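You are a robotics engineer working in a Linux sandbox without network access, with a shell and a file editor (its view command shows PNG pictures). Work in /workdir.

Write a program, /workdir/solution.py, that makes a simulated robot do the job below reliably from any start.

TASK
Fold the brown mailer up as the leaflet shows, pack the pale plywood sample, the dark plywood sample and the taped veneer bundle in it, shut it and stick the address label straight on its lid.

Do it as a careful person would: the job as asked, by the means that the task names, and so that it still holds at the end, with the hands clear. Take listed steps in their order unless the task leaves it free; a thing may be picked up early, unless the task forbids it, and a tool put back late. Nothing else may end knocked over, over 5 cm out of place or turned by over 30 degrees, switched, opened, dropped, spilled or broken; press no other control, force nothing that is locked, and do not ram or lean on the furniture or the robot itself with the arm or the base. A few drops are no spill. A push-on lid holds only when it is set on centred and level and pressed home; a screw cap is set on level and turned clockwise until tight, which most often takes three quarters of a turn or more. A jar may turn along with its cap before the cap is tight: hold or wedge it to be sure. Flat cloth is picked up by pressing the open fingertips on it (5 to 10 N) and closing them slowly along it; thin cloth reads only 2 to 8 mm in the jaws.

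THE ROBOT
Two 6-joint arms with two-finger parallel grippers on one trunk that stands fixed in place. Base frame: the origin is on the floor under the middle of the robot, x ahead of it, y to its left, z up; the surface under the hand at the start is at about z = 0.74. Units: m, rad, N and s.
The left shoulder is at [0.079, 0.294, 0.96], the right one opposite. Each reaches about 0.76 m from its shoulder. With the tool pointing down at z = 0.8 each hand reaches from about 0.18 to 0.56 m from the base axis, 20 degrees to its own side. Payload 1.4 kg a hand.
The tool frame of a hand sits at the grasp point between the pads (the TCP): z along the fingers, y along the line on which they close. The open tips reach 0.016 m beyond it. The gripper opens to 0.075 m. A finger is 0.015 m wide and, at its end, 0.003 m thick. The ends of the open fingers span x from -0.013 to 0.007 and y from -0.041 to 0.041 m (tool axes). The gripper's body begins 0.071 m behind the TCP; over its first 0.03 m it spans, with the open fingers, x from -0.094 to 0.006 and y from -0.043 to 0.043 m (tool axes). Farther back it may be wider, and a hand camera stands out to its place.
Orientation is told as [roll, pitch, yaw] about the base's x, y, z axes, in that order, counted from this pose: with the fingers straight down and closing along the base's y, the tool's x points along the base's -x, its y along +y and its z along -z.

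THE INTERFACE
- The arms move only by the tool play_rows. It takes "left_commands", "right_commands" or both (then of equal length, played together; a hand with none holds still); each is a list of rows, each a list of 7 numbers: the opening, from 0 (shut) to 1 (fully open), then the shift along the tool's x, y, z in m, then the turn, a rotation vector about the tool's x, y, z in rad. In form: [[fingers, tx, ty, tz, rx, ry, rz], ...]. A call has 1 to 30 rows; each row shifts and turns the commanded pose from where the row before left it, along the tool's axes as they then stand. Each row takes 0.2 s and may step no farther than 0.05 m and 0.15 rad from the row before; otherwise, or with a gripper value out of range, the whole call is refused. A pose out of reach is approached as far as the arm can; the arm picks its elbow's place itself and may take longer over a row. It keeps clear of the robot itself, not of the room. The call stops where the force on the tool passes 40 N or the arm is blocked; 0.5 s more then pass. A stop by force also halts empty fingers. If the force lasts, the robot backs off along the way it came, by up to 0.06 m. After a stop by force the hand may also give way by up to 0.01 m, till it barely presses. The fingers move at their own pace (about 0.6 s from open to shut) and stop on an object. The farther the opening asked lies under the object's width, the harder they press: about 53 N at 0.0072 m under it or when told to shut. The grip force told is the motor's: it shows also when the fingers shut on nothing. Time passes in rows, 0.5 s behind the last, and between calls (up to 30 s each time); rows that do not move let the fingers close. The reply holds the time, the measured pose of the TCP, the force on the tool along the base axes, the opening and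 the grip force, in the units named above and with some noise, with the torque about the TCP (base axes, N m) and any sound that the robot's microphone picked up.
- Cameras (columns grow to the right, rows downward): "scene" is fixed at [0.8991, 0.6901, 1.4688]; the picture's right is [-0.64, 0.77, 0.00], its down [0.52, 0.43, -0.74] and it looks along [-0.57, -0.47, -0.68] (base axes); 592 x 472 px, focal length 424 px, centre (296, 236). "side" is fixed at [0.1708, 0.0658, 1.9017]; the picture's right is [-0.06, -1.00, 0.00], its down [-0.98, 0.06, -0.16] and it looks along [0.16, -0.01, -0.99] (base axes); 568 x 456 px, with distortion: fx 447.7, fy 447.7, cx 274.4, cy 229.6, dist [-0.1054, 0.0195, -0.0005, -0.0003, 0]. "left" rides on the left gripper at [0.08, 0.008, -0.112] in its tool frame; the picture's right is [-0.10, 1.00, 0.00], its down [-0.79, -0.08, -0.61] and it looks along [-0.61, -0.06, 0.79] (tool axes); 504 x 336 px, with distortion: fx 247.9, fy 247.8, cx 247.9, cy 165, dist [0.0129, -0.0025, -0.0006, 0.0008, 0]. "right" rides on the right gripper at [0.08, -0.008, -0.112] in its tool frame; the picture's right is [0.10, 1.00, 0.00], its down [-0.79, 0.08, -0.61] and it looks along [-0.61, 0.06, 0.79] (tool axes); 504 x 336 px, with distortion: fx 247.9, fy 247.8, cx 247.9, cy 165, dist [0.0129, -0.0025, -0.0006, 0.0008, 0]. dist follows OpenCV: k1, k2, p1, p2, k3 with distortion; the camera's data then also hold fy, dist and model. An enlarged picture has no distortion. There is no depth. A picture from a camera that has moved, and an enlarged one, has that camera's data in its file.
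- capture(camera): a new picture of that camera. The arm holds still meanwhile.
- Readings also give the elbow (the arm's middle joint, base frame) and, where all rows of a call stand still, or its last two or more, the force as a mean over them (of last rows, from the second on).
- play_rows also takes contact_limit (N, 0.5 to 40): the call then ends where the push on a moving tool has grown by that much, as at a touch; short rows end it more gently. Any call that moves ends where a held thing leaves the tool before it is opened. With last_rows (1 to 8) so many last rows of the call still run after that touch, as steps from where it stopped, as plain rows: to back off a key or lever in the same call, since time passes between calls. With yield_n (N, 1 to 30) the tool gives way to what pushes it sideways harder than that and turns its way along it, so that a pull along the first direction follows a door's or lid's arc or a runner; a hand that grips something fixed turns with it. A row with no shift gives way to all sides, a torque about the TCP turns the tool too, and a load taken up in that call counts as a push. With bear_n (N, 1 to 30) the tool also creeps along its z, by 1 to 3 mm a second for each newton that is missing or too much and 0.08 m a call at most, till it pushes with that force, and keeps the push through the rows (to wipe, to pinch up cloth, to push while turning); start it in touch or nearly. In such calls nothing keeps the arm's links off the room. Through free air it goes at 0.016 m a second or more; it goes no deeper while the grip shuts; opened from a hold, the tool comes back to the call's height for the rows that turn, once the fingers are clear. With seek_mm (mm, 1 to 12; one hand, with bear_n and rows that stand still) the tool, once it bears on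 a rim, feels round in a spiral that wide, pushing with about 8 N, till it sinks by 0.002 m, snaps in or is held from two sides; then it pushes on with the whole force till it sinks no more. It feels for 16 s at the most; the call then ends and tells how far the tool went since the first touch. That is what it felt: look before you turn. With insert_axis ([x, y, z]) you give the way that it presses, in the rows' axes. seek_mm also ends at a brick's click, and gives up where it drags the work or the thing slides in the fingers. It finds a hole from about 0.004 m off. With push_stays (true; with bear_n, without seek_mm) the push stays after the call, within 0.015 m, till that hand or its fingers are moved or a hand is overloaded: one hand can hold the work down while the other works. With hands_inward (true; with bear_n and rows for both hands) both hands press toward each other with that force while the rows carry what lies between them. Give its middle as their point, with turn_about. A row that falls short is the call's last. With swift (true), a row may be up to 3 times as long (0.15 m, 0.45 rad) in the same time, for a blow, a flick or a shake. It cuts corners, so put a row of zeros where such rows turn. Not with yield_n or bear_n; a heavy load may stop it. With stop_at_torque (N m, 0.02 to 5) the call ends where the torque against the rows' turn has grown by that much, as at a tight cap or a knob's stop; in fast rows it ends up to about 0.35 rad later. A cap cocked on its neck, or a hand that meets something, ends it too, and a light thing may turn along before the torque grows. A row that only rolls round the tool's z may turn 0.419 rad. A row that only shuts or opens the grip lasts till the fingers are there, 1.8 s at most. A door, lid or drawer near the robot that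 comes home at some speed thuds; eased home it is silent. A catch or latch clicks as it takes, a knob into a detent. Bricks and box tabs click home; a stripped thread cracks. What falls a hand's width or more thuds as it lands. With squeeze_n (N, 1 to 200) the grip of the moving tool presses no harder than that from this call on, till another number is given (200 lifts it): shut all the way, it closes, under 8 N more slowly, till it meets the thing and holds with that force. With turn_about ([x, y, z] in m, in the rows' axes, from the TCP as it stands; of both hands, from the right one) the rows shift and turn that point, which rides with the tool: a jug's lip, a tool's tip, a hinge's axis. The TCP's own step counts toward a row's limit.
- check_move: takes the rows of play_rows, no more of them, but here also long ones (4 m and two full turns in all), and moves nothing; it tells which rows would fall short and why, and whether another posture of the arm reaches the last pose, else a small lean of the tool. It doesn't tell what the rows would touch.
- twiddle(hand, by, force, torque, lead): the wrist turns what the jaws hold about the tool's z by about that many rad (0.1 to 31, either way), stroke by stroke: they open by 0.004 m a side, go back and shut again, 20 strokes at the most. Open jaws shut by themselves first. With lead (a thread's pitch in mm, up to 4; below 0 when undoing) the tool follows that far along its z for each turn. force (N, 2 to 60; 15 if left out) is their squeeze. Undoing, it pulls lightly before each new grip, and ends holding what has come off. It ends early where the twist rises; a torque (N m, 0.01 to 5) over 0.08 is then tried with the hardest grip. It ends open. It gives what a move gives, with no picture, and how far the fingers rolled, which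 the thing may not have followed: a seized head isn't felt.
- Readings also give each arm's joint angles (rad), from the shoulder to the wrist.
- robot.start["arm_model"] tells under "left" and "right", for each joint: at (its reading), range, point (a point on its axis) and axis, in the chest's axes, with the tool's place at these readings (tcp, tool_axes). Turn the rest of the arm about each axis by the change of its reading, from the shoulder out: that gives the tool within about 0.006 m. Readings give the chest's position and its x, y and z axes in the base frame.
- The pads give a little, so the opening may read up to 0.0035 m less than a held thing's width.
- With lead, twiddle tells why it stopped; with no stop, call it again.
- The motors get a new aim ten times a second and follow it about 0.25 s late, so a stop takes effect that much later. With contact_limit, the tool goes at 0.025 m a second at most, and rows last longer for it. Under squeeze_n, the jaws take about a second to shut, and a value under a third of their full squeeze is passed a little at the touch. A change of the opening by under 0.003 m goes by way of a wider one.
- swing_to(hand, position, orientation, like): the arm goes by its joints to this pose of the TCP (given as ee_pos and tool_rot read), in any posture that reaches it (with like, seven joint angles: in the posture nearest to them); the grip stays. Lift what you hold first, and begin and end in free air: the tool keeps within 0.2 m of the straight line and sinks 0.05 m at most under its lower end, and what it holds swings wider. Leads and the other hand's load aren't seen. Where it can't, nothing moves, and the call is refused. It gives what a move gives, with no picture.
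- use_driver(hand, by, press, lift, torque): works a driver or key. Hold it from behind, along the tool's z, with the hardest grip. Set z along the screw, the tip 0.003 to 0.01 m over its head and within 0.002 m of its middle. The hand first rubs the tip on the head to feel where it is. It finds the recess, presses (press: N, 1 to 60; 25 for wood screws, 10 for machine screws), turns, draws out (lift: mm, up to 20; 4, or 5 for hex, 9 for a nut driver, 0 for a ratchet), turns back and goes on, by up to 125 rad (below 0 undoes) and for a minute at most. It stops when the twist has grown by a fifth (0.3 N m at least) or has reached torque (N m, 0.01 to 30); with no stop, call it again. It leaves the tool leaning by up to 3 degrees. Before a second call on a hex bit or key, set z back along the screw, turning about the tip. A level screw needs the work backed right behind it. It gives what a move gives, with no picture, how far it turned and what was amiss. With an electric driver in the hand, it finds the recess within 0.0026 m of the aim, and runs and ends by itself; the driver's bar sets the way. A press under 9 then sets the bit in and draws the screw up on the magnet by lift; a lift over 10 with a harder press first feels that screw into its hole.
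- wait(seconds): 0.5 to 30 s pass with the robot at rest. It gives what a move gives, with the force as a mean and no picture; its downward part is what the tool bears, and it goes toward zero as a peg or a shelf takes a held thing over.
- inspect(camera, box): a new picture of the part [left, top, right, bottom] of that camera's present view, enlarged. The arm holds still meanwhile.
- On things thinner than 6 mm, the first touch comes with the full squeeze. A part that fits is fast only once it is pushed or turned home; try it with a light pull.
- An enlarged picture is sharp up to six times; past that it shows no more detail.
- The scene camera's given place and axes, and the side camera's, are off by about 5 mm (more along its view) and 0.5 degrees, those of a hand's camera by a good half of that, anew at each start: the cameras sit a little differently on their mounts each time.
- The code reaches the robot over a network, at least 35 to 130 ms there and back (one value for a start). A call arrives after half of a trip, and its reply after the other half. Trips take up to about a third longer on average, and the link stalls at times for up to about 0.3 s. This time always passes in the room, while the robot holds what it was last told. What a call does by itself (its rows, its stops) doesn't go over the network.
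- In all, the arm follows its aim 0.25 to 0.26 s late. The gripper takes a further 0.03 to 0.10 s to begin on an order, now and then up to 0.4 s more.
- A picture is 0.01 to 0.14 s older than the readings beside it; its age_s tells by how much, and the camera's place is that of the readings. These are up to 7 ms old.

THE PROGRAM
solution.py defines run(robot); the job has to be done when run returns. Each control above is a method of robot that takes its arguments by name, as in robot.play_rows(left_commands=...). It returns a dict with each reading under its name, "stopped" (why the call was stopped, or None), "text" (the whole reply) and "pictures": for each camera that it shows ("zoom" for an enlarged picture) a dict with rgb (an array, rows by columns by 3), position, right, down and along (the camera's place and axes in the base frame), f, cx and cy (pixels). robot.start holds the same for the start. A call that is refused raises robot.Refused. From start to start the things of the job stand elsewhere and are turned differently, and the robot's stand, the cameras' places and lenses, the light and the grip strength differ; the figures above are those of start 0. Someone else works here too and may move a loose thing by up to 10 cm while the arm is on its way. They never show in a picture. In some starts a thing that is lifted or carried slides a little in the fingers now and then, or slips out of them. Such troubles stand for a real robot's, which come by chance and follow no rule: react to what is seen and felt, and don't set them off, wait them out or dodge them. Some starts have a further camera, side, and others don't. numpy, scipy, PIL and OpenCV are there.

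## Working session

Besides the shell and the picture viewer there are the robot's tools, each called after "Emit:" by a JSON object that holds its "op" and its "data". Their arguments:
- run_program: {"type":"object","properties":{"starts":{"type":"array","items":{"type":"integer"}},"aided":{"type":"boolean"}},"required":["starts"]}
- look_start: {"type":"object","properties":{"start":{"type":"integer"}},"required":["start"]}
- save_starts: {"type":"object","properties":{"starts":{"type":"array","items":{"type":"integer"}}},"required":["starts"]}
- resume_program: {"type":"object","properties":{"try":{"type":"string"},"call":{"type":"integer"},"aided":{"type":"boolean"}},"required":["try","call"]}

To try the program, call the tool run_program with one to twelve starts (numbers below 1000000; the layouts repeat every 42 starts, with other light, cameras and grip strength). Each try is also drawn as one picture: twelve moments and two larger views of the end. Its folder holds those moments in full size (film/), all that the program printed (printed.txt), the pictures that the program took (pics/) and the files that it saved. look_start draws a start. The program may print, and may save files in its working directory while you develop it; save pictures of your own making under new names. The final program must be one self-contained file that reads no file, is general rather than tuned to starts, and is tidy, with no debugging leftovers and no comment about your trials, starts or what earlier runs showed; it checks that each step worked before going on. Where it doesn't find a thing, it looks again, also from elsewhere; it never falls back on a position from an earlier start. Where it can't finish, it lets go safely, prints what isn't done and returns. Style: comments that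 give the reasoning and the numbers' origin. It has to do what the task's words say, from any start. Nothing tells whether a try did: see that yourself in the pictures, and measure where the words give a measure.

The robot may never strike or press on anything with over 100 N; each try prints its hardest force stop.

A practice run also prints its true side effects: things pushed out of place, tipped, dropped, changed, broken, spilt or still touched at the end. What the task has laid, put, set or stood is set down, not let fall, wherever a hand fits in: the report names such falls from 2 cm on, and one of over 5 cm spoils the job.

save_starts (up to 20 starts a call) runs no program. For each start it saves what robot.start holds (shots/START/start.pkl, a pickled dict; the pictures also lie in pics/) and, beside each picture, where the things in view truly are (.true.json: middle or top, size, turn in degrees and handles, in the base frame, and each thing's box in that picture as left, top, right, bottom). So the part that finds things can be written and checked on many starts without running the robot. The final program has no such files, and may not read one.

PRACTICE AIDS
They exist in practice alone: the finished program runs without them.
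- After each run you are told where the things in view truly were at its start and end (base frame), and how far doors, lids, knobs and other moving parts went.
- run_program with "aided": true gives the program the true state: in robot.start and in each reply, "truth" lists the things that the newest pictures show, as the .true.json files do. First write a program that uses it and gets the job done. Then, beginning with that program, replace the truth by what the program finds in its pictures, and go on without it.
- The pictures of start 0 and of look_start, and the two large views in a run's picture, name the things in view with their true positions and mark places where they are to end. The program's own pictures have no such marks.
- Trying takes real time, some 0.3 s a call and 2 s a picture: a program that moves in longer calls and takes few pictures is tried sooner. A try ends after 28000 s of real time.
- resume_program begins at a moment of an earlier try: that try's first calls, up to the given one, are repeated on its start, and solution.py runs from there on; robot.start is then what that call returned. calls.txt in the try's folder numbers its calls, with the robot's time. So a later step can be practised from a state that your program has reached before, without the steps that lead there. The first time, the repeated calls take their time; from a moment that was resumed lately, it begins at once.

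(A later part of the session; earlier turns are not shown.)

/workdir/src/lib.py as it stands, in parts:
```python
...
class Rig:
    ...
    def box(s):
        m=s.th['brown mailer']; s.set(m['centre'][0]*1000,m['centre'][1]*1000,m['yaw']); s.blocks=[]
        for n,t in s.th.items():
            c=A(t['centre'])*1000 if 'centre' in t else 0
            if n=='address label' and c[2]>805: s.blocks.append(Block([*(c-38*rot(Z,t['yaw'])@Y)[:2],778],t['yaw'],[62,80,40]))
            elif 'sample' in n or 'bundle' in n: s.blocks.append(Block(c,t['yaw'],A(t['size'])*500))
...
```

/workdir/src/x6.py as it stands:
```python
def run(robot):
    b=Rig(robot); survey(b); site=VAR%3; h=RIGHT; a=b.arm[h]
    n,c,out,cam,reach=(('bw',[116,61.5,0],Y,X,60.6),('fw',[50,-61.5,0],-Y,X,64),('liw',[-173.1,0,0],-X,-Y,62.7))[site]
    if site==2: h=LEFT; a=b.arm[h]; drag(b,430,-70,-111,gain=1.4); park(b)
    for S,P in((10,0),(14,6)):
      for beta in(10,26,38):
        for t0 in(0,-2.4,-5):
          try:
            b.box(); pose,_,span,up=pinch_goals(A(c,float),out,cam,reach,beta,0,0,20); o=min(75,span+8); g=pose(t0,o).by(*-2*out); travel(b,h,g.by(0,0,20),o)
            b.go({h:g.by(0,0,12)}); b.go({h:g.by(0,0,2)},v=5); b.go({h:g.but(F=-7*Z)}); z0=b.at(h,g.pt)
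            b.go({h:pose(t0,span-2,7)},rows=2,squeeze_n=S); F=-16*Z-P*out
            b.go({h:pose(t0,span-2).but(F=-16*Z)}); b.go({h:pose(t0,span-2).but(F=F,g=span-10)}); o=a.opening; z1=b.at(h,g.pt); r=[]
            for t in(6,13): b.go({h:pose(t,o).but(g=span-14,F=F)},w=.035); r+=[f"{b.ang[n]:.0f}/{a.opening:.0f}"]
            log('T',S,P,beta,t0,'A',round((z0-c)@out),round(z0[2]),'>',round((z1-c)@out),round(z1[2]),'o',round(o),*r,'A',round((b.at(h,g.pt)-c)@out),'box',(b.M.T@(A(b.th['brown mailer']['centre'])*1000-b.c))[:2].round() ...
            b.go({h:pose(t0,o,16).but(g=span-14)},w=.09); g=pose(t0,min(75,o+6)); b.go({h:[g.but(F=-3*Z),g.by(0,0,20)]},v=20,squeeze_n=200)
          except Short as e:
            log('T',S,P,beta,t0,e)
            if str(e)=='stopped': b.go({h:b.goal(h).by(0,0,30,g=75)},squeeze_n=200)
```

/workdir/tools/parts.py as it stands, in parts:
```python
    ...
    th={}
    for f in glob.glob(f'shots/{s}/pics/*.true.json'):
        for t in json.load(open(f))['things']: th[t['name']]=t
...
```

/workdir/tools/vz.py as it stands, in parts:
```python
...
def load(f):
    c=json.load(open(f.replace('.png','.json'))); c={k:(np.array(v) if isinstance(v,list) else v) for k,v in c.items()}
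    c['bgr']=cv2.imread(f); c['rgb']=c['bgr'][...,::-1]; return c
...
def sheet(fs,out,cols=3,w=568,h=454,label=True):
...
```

```bash
cd /workdir; cat tools/mock.py; echo -----; cat tools/o.py; echo ----; cat tools/vz.py; ls runs | tail -30
```

```text
# smoke test of solution.py on an ideal robot: mock.py START
import os,sys,pickle,json,glob
s0=int(sys.argv[1]); os.makedirs(f'/tmp/m_start{s0}',exist_ok=True); os.chdir(f'/tmp/m_start{s0}'); exec(open('/workdir/solution.py').read())
class Mock:
    Refused=Exception
    def __init__(s):
        s.start=pickle.load(open(f'/workdir/shots/{s0%42}/start.pkl','rb')); s.t=0; s.n=0
        s.start['truth']=[t for f in glob.glob(f'/workdir/shots/{s0%42}/pics/*.true.json') for t in json.load(open(f))['things']]
        if CMD:
            for h in NAME: s.start[NAME[h]+'_joint angles']=np.insert(CMD[h]['qc'],2,0)
            s.start['truth']=[]; ANG.update(CMD['ang'])
        s.pose={h:fk(h,np.delete(A(s.start[NAME[h]+'_joint angles']),2))[:2] for h in NAME}; s.l=dict(s.start,text='',stopped=None,truth=[])
    def play_rows(s,**k):
        for h in NAME:
            p,R=s.pose[h]
            for r in k.get(NAME[h]+'_commands',[]): p=p+R@A(r[1:4])*1000; R=R@expm(r[4:]); s.l[NAME[h]+'_opening']=r[0]*.075
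            s.pose[h]=p,R; s.l[NAME[h]+'_joint angles']=np.insert(ik(h,p,R)[0],2,0)
        s.t+=.5+.2*max(len(k.get(n+'_commands',[])) for n in NAME.values()); s.l['t']=round(s.t,1); return dict(s.l)
    def capture(s,camera): return dict(s.l,pictures=s.start['pictures'])
    def inspect(s,**k): return dict(s.l)
    def wait(s,seconds): return dict(s.l)
Rig.need=lambda s,h:A([0,0,1e-6]); Rig.at=lambda s,h,pt=TIP:s.goal(h,pt).p
ANG={k:0 for k in PANELS}; ANG.update({a.split('=')[0]:float(a.split('=')[1]) for a in sys.argv[2:]}); _tr=Rig.truth
def _t(s): _tr(s); s.ang=dict(ANG)
Rig.truth=_t; _b=Rig.box
def _box(s):
    if not hasattr(s,'blocks'): _b(s)
Rig.box=_box; _d=drag
def drag(b,x,y,yaw,**k): _d(b,x,y,yaw,**k); b.set(x,y,yaw)
_p=pinch
def pinch(b,n,*a,**k): _p(b,n,*a,**k); ANG[n]+=18; b.truth()
_s=sweep
def sweep(b,h,H,ths,*a,**k): _s(b,h,H,ths,*a,**k); ANG[H.name]=min(80,sprung(ths[-1])); b.truth()
_c=carry
def carry(b,*p): _c(b,*p); b.set(*p)
learn=lambda *a:True
m=Mock(); t0=time.time(); run(m); print('time',m.t,'cpu',round(time.time()-t0)); print(''.join(l for l in open('log.txt') if l.startswith(('FAIL','plan','pinch','drag ','carry'))))
if os.path.exists('cal.pkl'): os.remove('cal.pkl')
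-----
# offline planner bench
import os,sys,time
os.chdir('/tmp'); CMD=None
for _n in('lib','geo','vis','plan','ops'): exec(open(f'/workdir/src/{_n}.py').read())
os.chdir('/workdir')
class Off(Rig):
    def __init__(s,pose,**ang):
        s.ang=dict({k:0 for k in PANELS},**ang); s.set(*pose); s.blocks=[]; s.arm={h:type('a',(),{'cal':USUAL*0}) for h in NAME}
def taz(R):
    z=R[:,2]; t=deg(np.arccos(-z[2])); az=deg(np.arctan2(z[1],z[0])); r=logm(aim(t,az).T@R)[2]; return f'({t:.0f},{az:.0f},{deg(r):.0f})'
def tell(b,plan,full=1):
    if not plan or len(plan)==1: print('none'); return
    cost,h,g,stages,way=plan[:5]; print(round(cost,1),NAME[h],'hold',g and (g.p,taz(g.R),g.g))
    if full:
        C=rate(b,-h,g.p[None],g.R[None],g.g,b.ang,{'base':20})[1][0] if g else None
        for s,e in zip(stages,way):
            q,B,c=rate(b,h,e.p[None],e.R[None],e.g,s.ang,s.touch,e.pt)
            print('  ',e.p.round(),taz(e.R),deg(q[0]).round(),round(c[0],1),room(b,B[0],s.ang,s.touch,1),g and round(float(apart(B,C)[0])),g and room(b,C,s.ang,{'base':20},1),f'off{s.off(e.R[None])[0]:.0f}' if hasattr(s,'off') else '')
def log(*a): VERB and print(*a)
VERB=0
def solo(b,pushes):
    best=(np.inf,'.')
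    for p in pushes:
        for h in NAME:
            o=choices(b,h,p.stages)
            if o: best=min(best,(chain(o)[0],NAME[h][0]))
    return best
def amap(f,ang,xs=(480,400,320),ys=(100,0,-100),yaws=(-180,-150,-120,-105,-90)):
    print('    '+' '.join(f'{a:<13}' for a in yaws))
    for x in xs:
        o=''
        for a in yaws:
            for y in ys:
                b=Off((x,y,a),**ang); c,h=solo(b,f(b)); o+=f'{h}{min(c,99):<3.0f}' if c<np.inf else '.   '
            o+='| '
        print(x,o)
def counts(b,h,stages):
    o=[]
    for s in stages: p,l=s.place(POSES); o.append(int((rate(b,h,p,POSES,s.opening,s.ang,s.touch)[2]+l<np.inf).sum()))
    return o
def why(b,h,stages,k):
    for s in stages:
        e=s.goals[k]; R=b.M@e.R; q,m=ik(h,b.c+b.M@e.p-R@e.pt,R); B=balls(h,q,e.g); print('  ',e.p.round(),taz(e.R),e.g,deg(q).round(),round(deg(m)),room(b,B,s.ang,s.touch,1))
def hold_near(s): return lambda P:norm((P-[-10*s,0,0])[:,:2]*[1,2],axis=1)/40+np.where(s*P[:,0]>15,np.inf,0)
----
import cv2,numpy as np,json,glob,sys
def load(f):
    c=json.load(open(f.replace('.png','.json'))); c={k:(np.array(v) if isinstance(v,list) else v) for k,v in c.items()}
    c['bgr']=cv2.imread(f); c['rgb']=c['bgr'][...,::-1]; return c
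def proj(c,P):
    d=np.array(P,float)-c['position']; z=d@c['along']; x=d@c['right']/z; y=d@c['down']/z
    if 'dist' in c:
        k=c['dist']; r2=x*x+y*y; f=1+k[0]*r2+k[1]*r2*r2
        x,y=x*f+2*k[2]*x*y+k[3]*(r2+2*x*x),y*f+k[2]*(r2+2*y*y)+2*k[3]*x*y
    return np.stack([c['cx']+c['f']*x,c['cy']+c.get('fy',c['f'])*y],-1)
def sheet(fs,out,cols=3,w=568,h=454,label=True):
    ims=[]
    for f in fs:
        i=cv2.imread(f) if isinstance(f,str) else f
        s=min(w/i.shape[1],h/i.shape[0]); i=cv2.resize(i,None,fx=s,fy=s,interpolation=cv2.INTER_CUBIC if s>1 else cv2.INTER_AREA)
        o=np.zeros((h,w,3),np.uint8); o[:i.shape[0],:i.shape[1]]=i[:h,:w]
        if label and isinstance(f,str): cv2.putText(o,f.split('/')[-1][:-4],(4,16),0,0.55,(0,255,255),2)
        ims.append(o)
    while len(ims)%cols: ims.append(np.zeros((h,w,3),np.uint8))
    cv2.imwrite(out,np.vstack([np.hstack(ims[i:i+cols]) for i in range(0,len(ims),cols)]))
if __name__=='__main__':
    # vz.py run pattern [from to] [cols] [w]
    d=sorted(glob.glob(f'/workdir/runs/{sys.argv[1]}*'))[0]
    fs=sorted(glob.glob(f'{d}/pics/*{sys.argv[2]}*.png'))
    fs=[f for f in fs if not f.split('/')[-1].startswith('000')]
    a=sys.argv[3] if len(sys.argv)>3 else ':'
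    fs=eval(f'fs[{a}]') if ':' in a else [fs[int(i)] for i in a.split(',')]
    cols=int(sys.argv[4]) if len(sys.argv)>4 else 3; w=int(sys.argv[5]) if len(sys.argv)>5 else 500
    print(len(fs)); fs and sheet(fs,'/workdir/view/s.png',cols,w,int(w*0.8))
032_start39
033_start39
034_start33
035_start117
035_start159
035_start33
035_start75
036_start33
037_start33
038_start33
039_start33
040_start33
041_start117
041_start159
041_start33
041_start75
042_start117
042_start159
042_start33
042_start75
043_start117
043_start33
043_start75
044_start117
044_start33
044_start75
045_start33
046_start117
046_start33
046_start75
```

View /workdir/view/leaf.png

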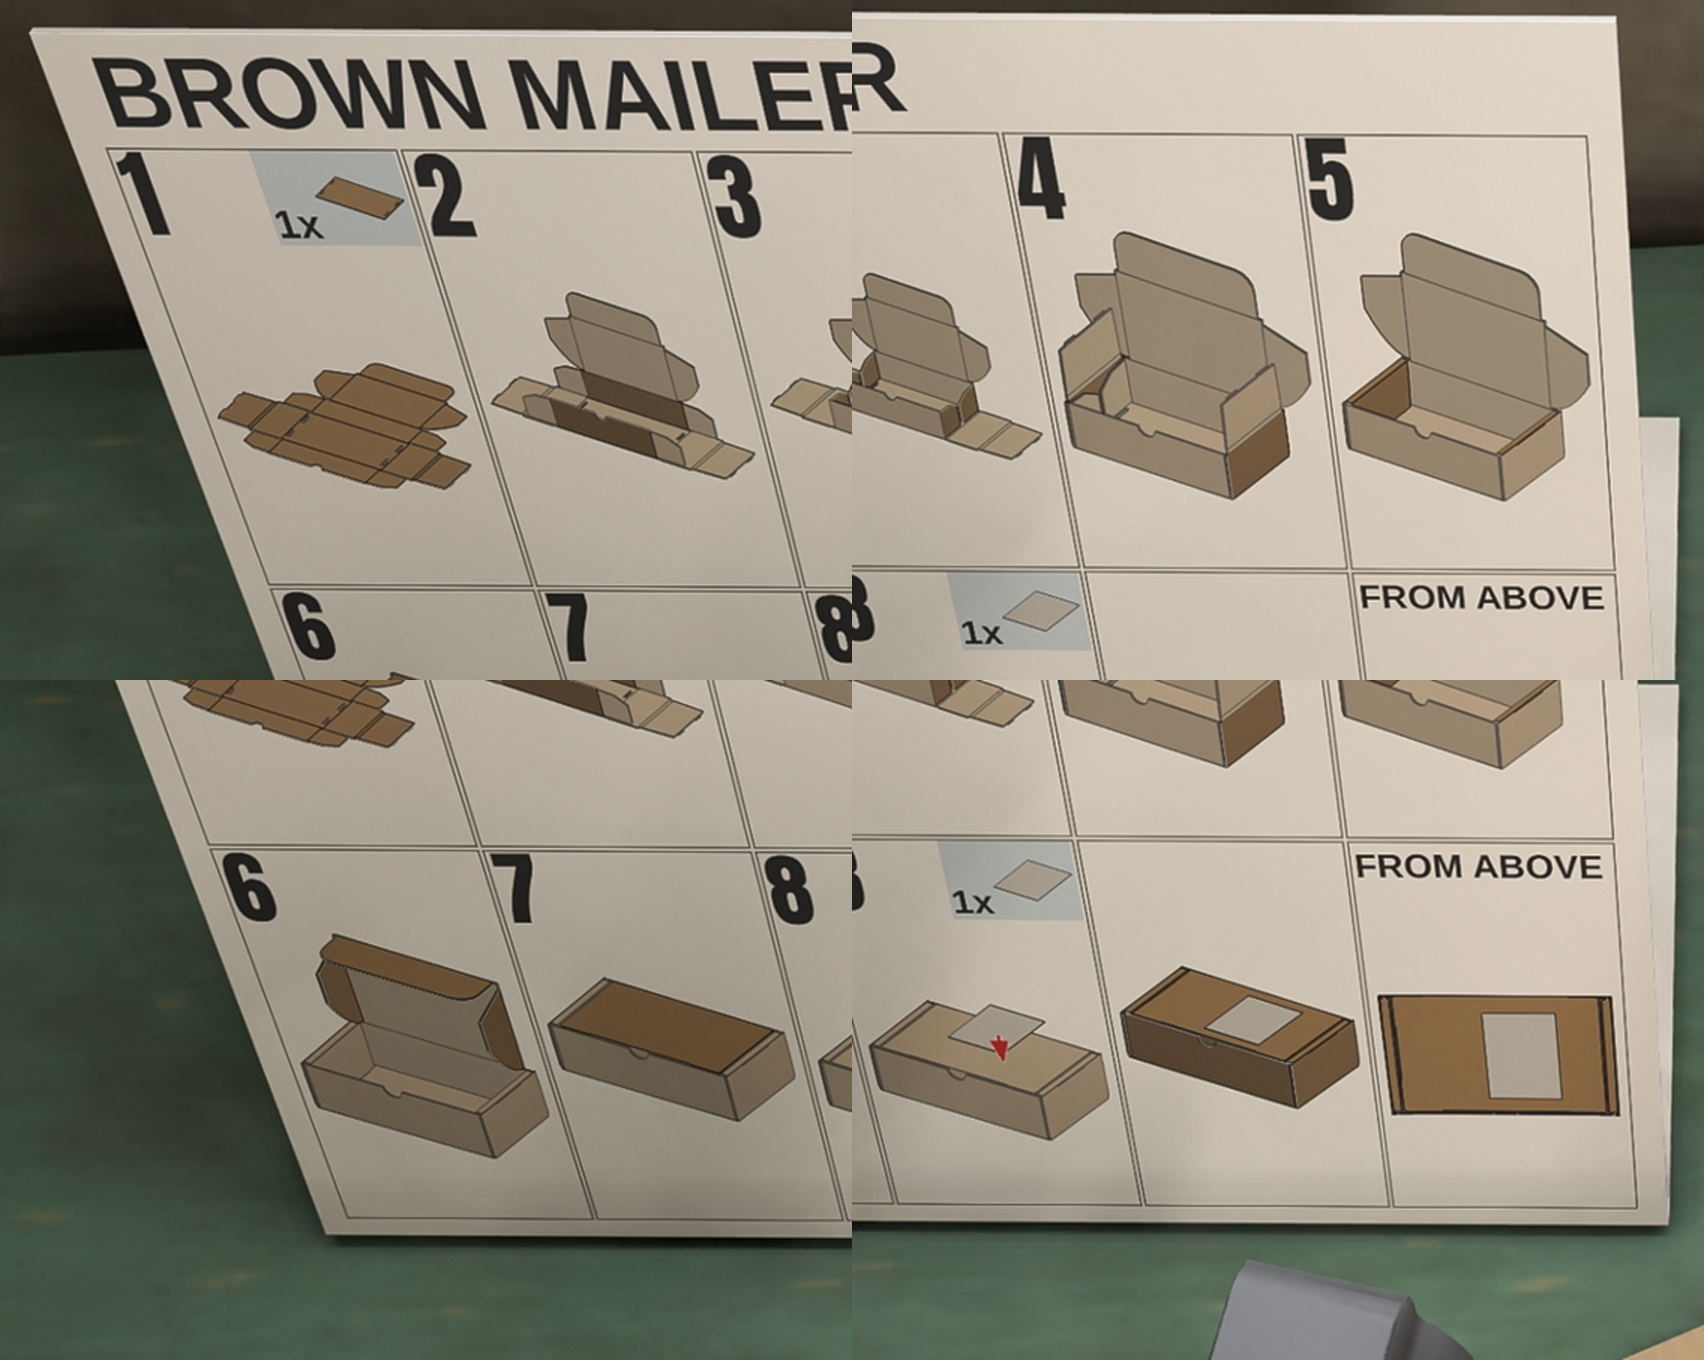

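View /workdir/view/lay.png

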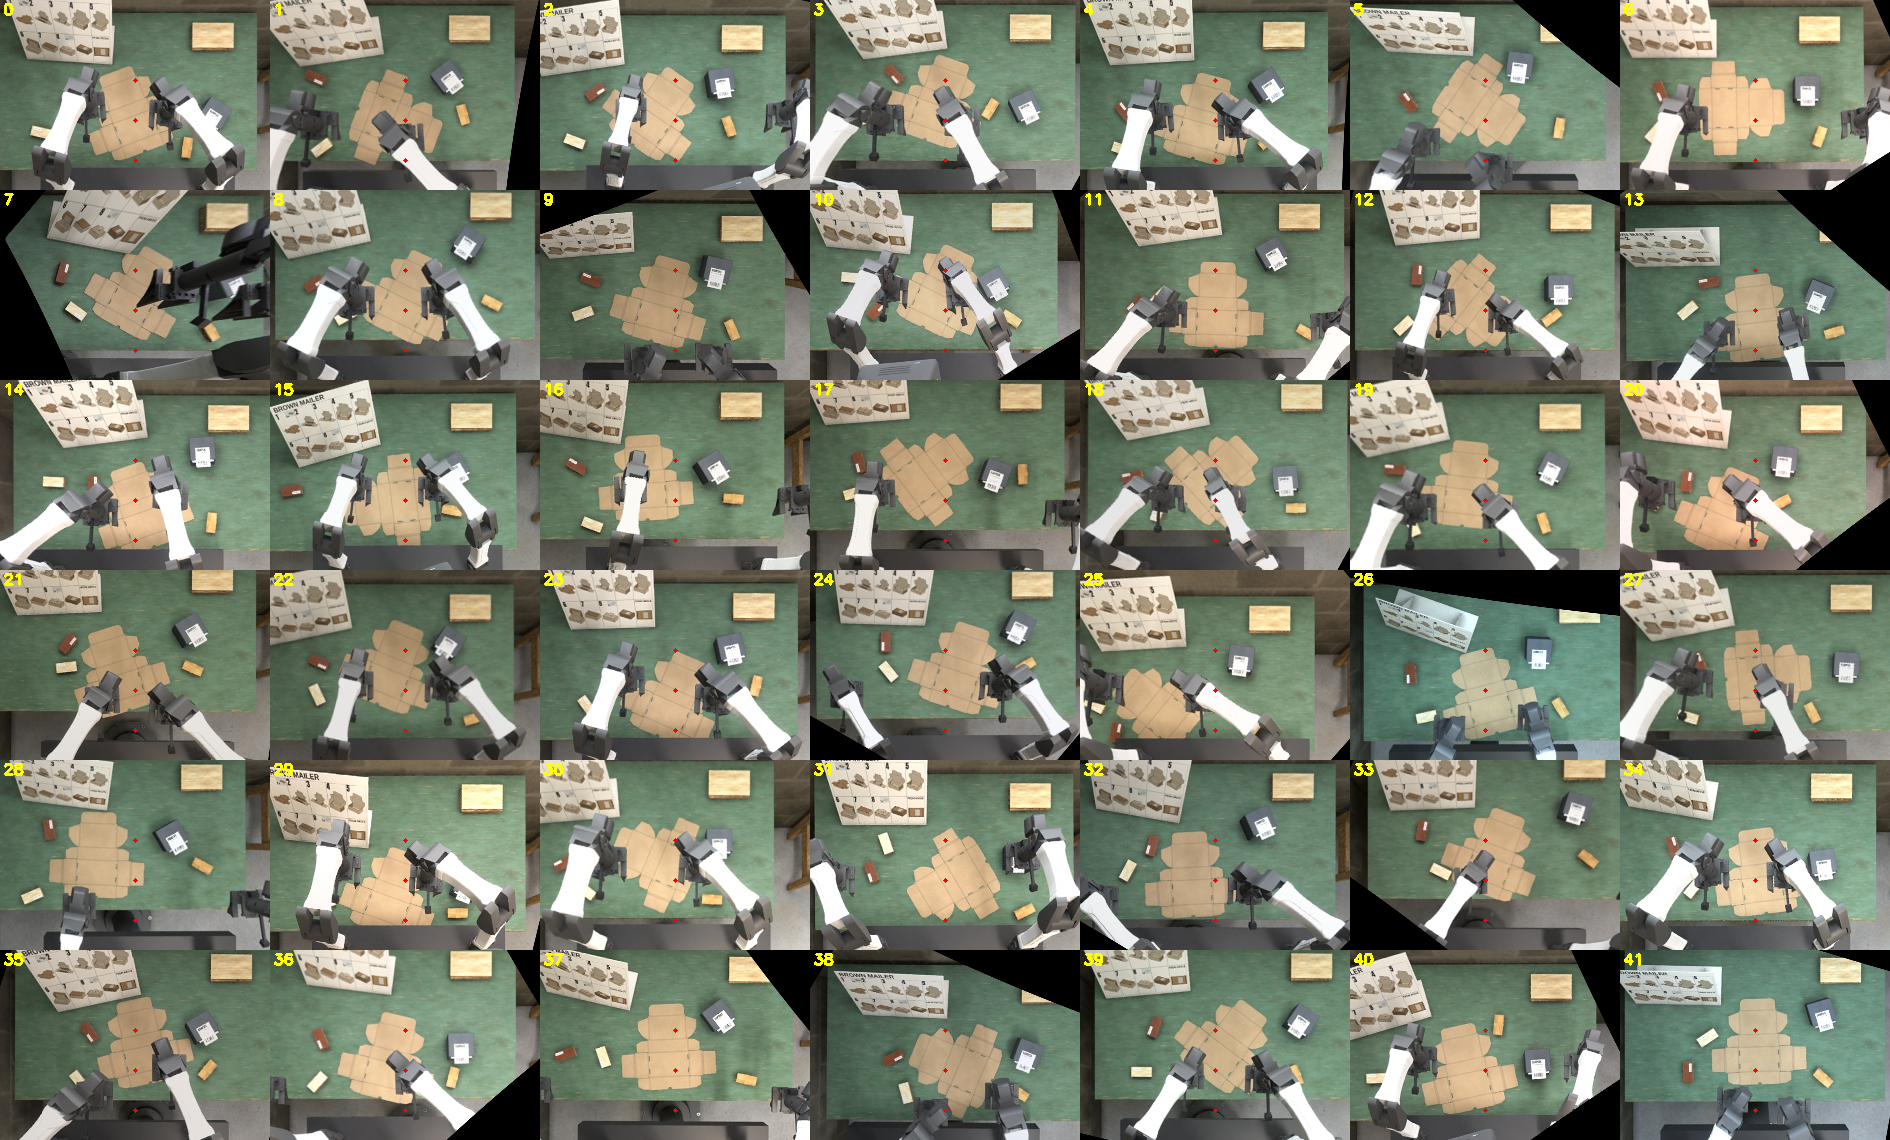

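```bash
cd /workdir; export OMP_NUM_THREADS=1; python3 - <<'E'
import json,glob,numpy as np,cv2,sys
sys.path.insert(0,'tools'); from vz import *
rows=[]; ims=[]
for s in range(42):
    th={}
    for f in glob.glob(f'shots/{s}/pics/*.true.json'):
        for t in json.load(open(f))['things']:
            th[t['name']]=t
            if t['name']=='address label' and ('left' in f or 'right' in f or 'scene' in f):
                bx=t.get('box'); 
                if bx: rows.append(((bx[2]-bx[0])*(bx[3]-bx[1]),f,bx))
    g=lambda n:('%4d %4d %4d'%(th[n]['centre'][0]*1000,th[n]['centre'][1]*1000,th[n]['yaw'])) if n in th else ' '*14
    print('%2d'%s,'|'.join(g(n) for n in('brown mailer','address label','pale plywood sample','dark plywood sample','taped veneer bundle')))
print([ (n,t) for n,t in th.items() if 'mailer' not in n])
rows.sort(reverse=True)
for a,f,bx in rows[:6]:
    im=cv2.imread(f.replace('.true.json','.png')); cx,cy=(bx[0]+bx[2])//2,(bx[1]+bx[3])//2; r=int(max(bx[2]-bx[0],bx[3]-bx[1])*1.3)
    ims.append(im[max(0,int(cy-r)):int(cy+r),max(0,int(cx-r)):int(cx+r)])
sheet(ims,'view/s.png',3,450,400)
E
```

```text
 0  357   -1  -69| 382 -344 -123| 334  464   77| 476  330 -155| 260 -249   -9
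 1  419  118  160| 573 -235  -53| 266  405  127| 612  439 -114| 430 -291   15
 2  379  147 -125| 535 -213  -81| 293  505 -111| 538  403  -56| 368 -260 -161
 3  421   58 -110| 426 -408  -64| 432  393   18| 627  249 -138| 456 -226  -31
 4  322   89 -105| 515 -251  -56| 249  470 -109| 434  461   38| 294 -247  131
 5  513   90  146| 641 -166  -98| 330  344  159| 494  380   36| 368 -365  -10
 6  470  152 -179| 508 -250  -90| 347  494  139| 550  467 -157| 325 -322  160
 7  424   28 -119| 477 -392  -64| 392  307 -126| 581  372  -15| 296 -358   31
 8  394   18 -116| 669 -284 -123| 363  293  120| 526  448  -57| 430 -428 -118
 9  363   85 -106| 565 -176 -102| 385  454  -71| 550  417   68| 307 -278 -157
10  422   69 -116| 471 -249  -61| 555  474  -95| 396  352  -44| 351 -317 -124
11  336  -10  -92| 626 -303  -61| 466  264  -44| 421  385  136| 285 -457 -121
12  464  131  142| 457 -356  -89| 321  402  -47| 572  336   -5| 361 -330  126
13  280  -18  -83| 451 -303 -112| 406  333  -50| 543  229   99| 294 -392  -75
14  287  -62  -71| 592 -343  -86| 492  390  -93| 471  195    1| 291 -387  174
15  394   10    7| 501 -243  -60| 293  371 -122| 447  566  -81| 345 -226   78
16  417  142  -86| 509 -187  -59| 272  410   69| 561  489   60| 397 -286  -95
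17  489  141 -143| 482 -224 -110| 435  449  -74| 585  423 -165| 525 -383    1
18  462   66 -137| 450 -347  -86| 341  290  161| 512  419  102| 358 -394   90
19  394  101  -97| 512 -312 -116| 274  355   22| 553  445   86| 285 -291   17
20  269  174 -113| 546 -133  -97| 396  525   65| 500  340   -9| 394 -124  -63
21  424   69  -72| 656 -276  -59| 517  344   96| 635  337  -38| 514 -280   65
22  444   91 -112| 585 -187 -123| 376  432   25| 536  424 -114| 258 -342  106
23  284   49 -114| 549 -256  -78| 318  443   36| 554  274  118| 416 -386  -14
24  424  -46 -108| 647 -325 -116| 482  287 -141| 630  301  179| 507 -392  119
25  266  229  -39| 502 -124  -98| 331  592 -117| 196  486  -12| 218 -209  174
26  309  -35  -75| 575 -262  -92| 278  283  102| 490  361 -178| 321 -379   32
27  468   27 -175| 477 -439  -93| 270  331 -107| 537  278   23| 292 -281 -153
28  438  194  -93| 581 -182  -60| 326  511  -67| 652  427    8| 468 -326 -120
29  262   95 -110| 322 -273 -112| 288  401  -74| 466  379  120| 237 -254  -91
30  461   12  -22| 515 -213  -90| 334  434   51| 468  540  116| 289 -188   86
31  429 -107   30| 458 -350  -90| 576  291   19| 434  364 -161| 237 -396  115
32  336  119  -87| 628 -209  -66| 442  438  152| 565  319  164| 364 -212  -52
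33  448   -4 -111| 698 -405 -107| 435  232   64| 637  325  -10| 499 -497   51
34  357  -35  -83| 428 -327  -82| 359  307  -39| 562  408   16| 282 -348 -132
35  456  -53  -78| 566 -344  -60| 347  272   39| 585  223 -144| 402 -358  -40
36  371   99 -104| 456 -265  -88| 333  433  -43| 543  417 -156| 353 -234  -15
37  433   22  -87| 640 -236  -53| 467  347 -161| 479  536  110| 360 -363 -102
38  398 -119  -22| 458 -380 -111| 291  197 -165| 462  261  -63| 296 -363   57
39  461  -16 -127| 594 -389 -123| 386  362   89| 608  298  158| 370 -400   21
40  327   81  -78| 385 -252  -86| 358  541   92| 473  360  101| 621  -62  174
41  462  -21  -88| 660 -330  -74| 571  234  124| 401  331    1| 371 -337   48
[('pale plywood sample', {'name': 'pale plywood sample', 'centre': [0.571, 0.234, 0.749], 'size': [0.1, 0.048, 0.018], 'yaw': 124.0, 'tilt': 0, 'foot_top_z': [0.74, 0.758], 'box': [307, 158, 373, 201]}), ('dark plywood sample', {'name': 'dark plywood sample', 'centre': [0.401, 0.331, 0.749], 'size': [0.1, 0.048, 0.018], 'yaw': 1.0, 'tilt': 0, 'foot_top_z': [0.74, 0.758], 'box': [394, 37, 461, 121]}), ('taped veneer bundle', {'name': 'taped veneer bundle', 'centre': [0.371, -0.337, 0.749], 'size': [0.101, 0.048, 0.018], 'yaw': 48.0, 'tilt': 0, 'foot_top_z': [0.74, 0.758], 'box': [-14, 140, -10, 164]}), ('address label', {'name': 'address label', 'centre': [0.66, -0.33, 0.815], 'size': [0.066, 0.09, 0.0], 'yaw': -74.0, 'tilt': 0, 'foot_top_z': [0.814, 0.816], 'box': [17, 268, 83, 298]})]
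```

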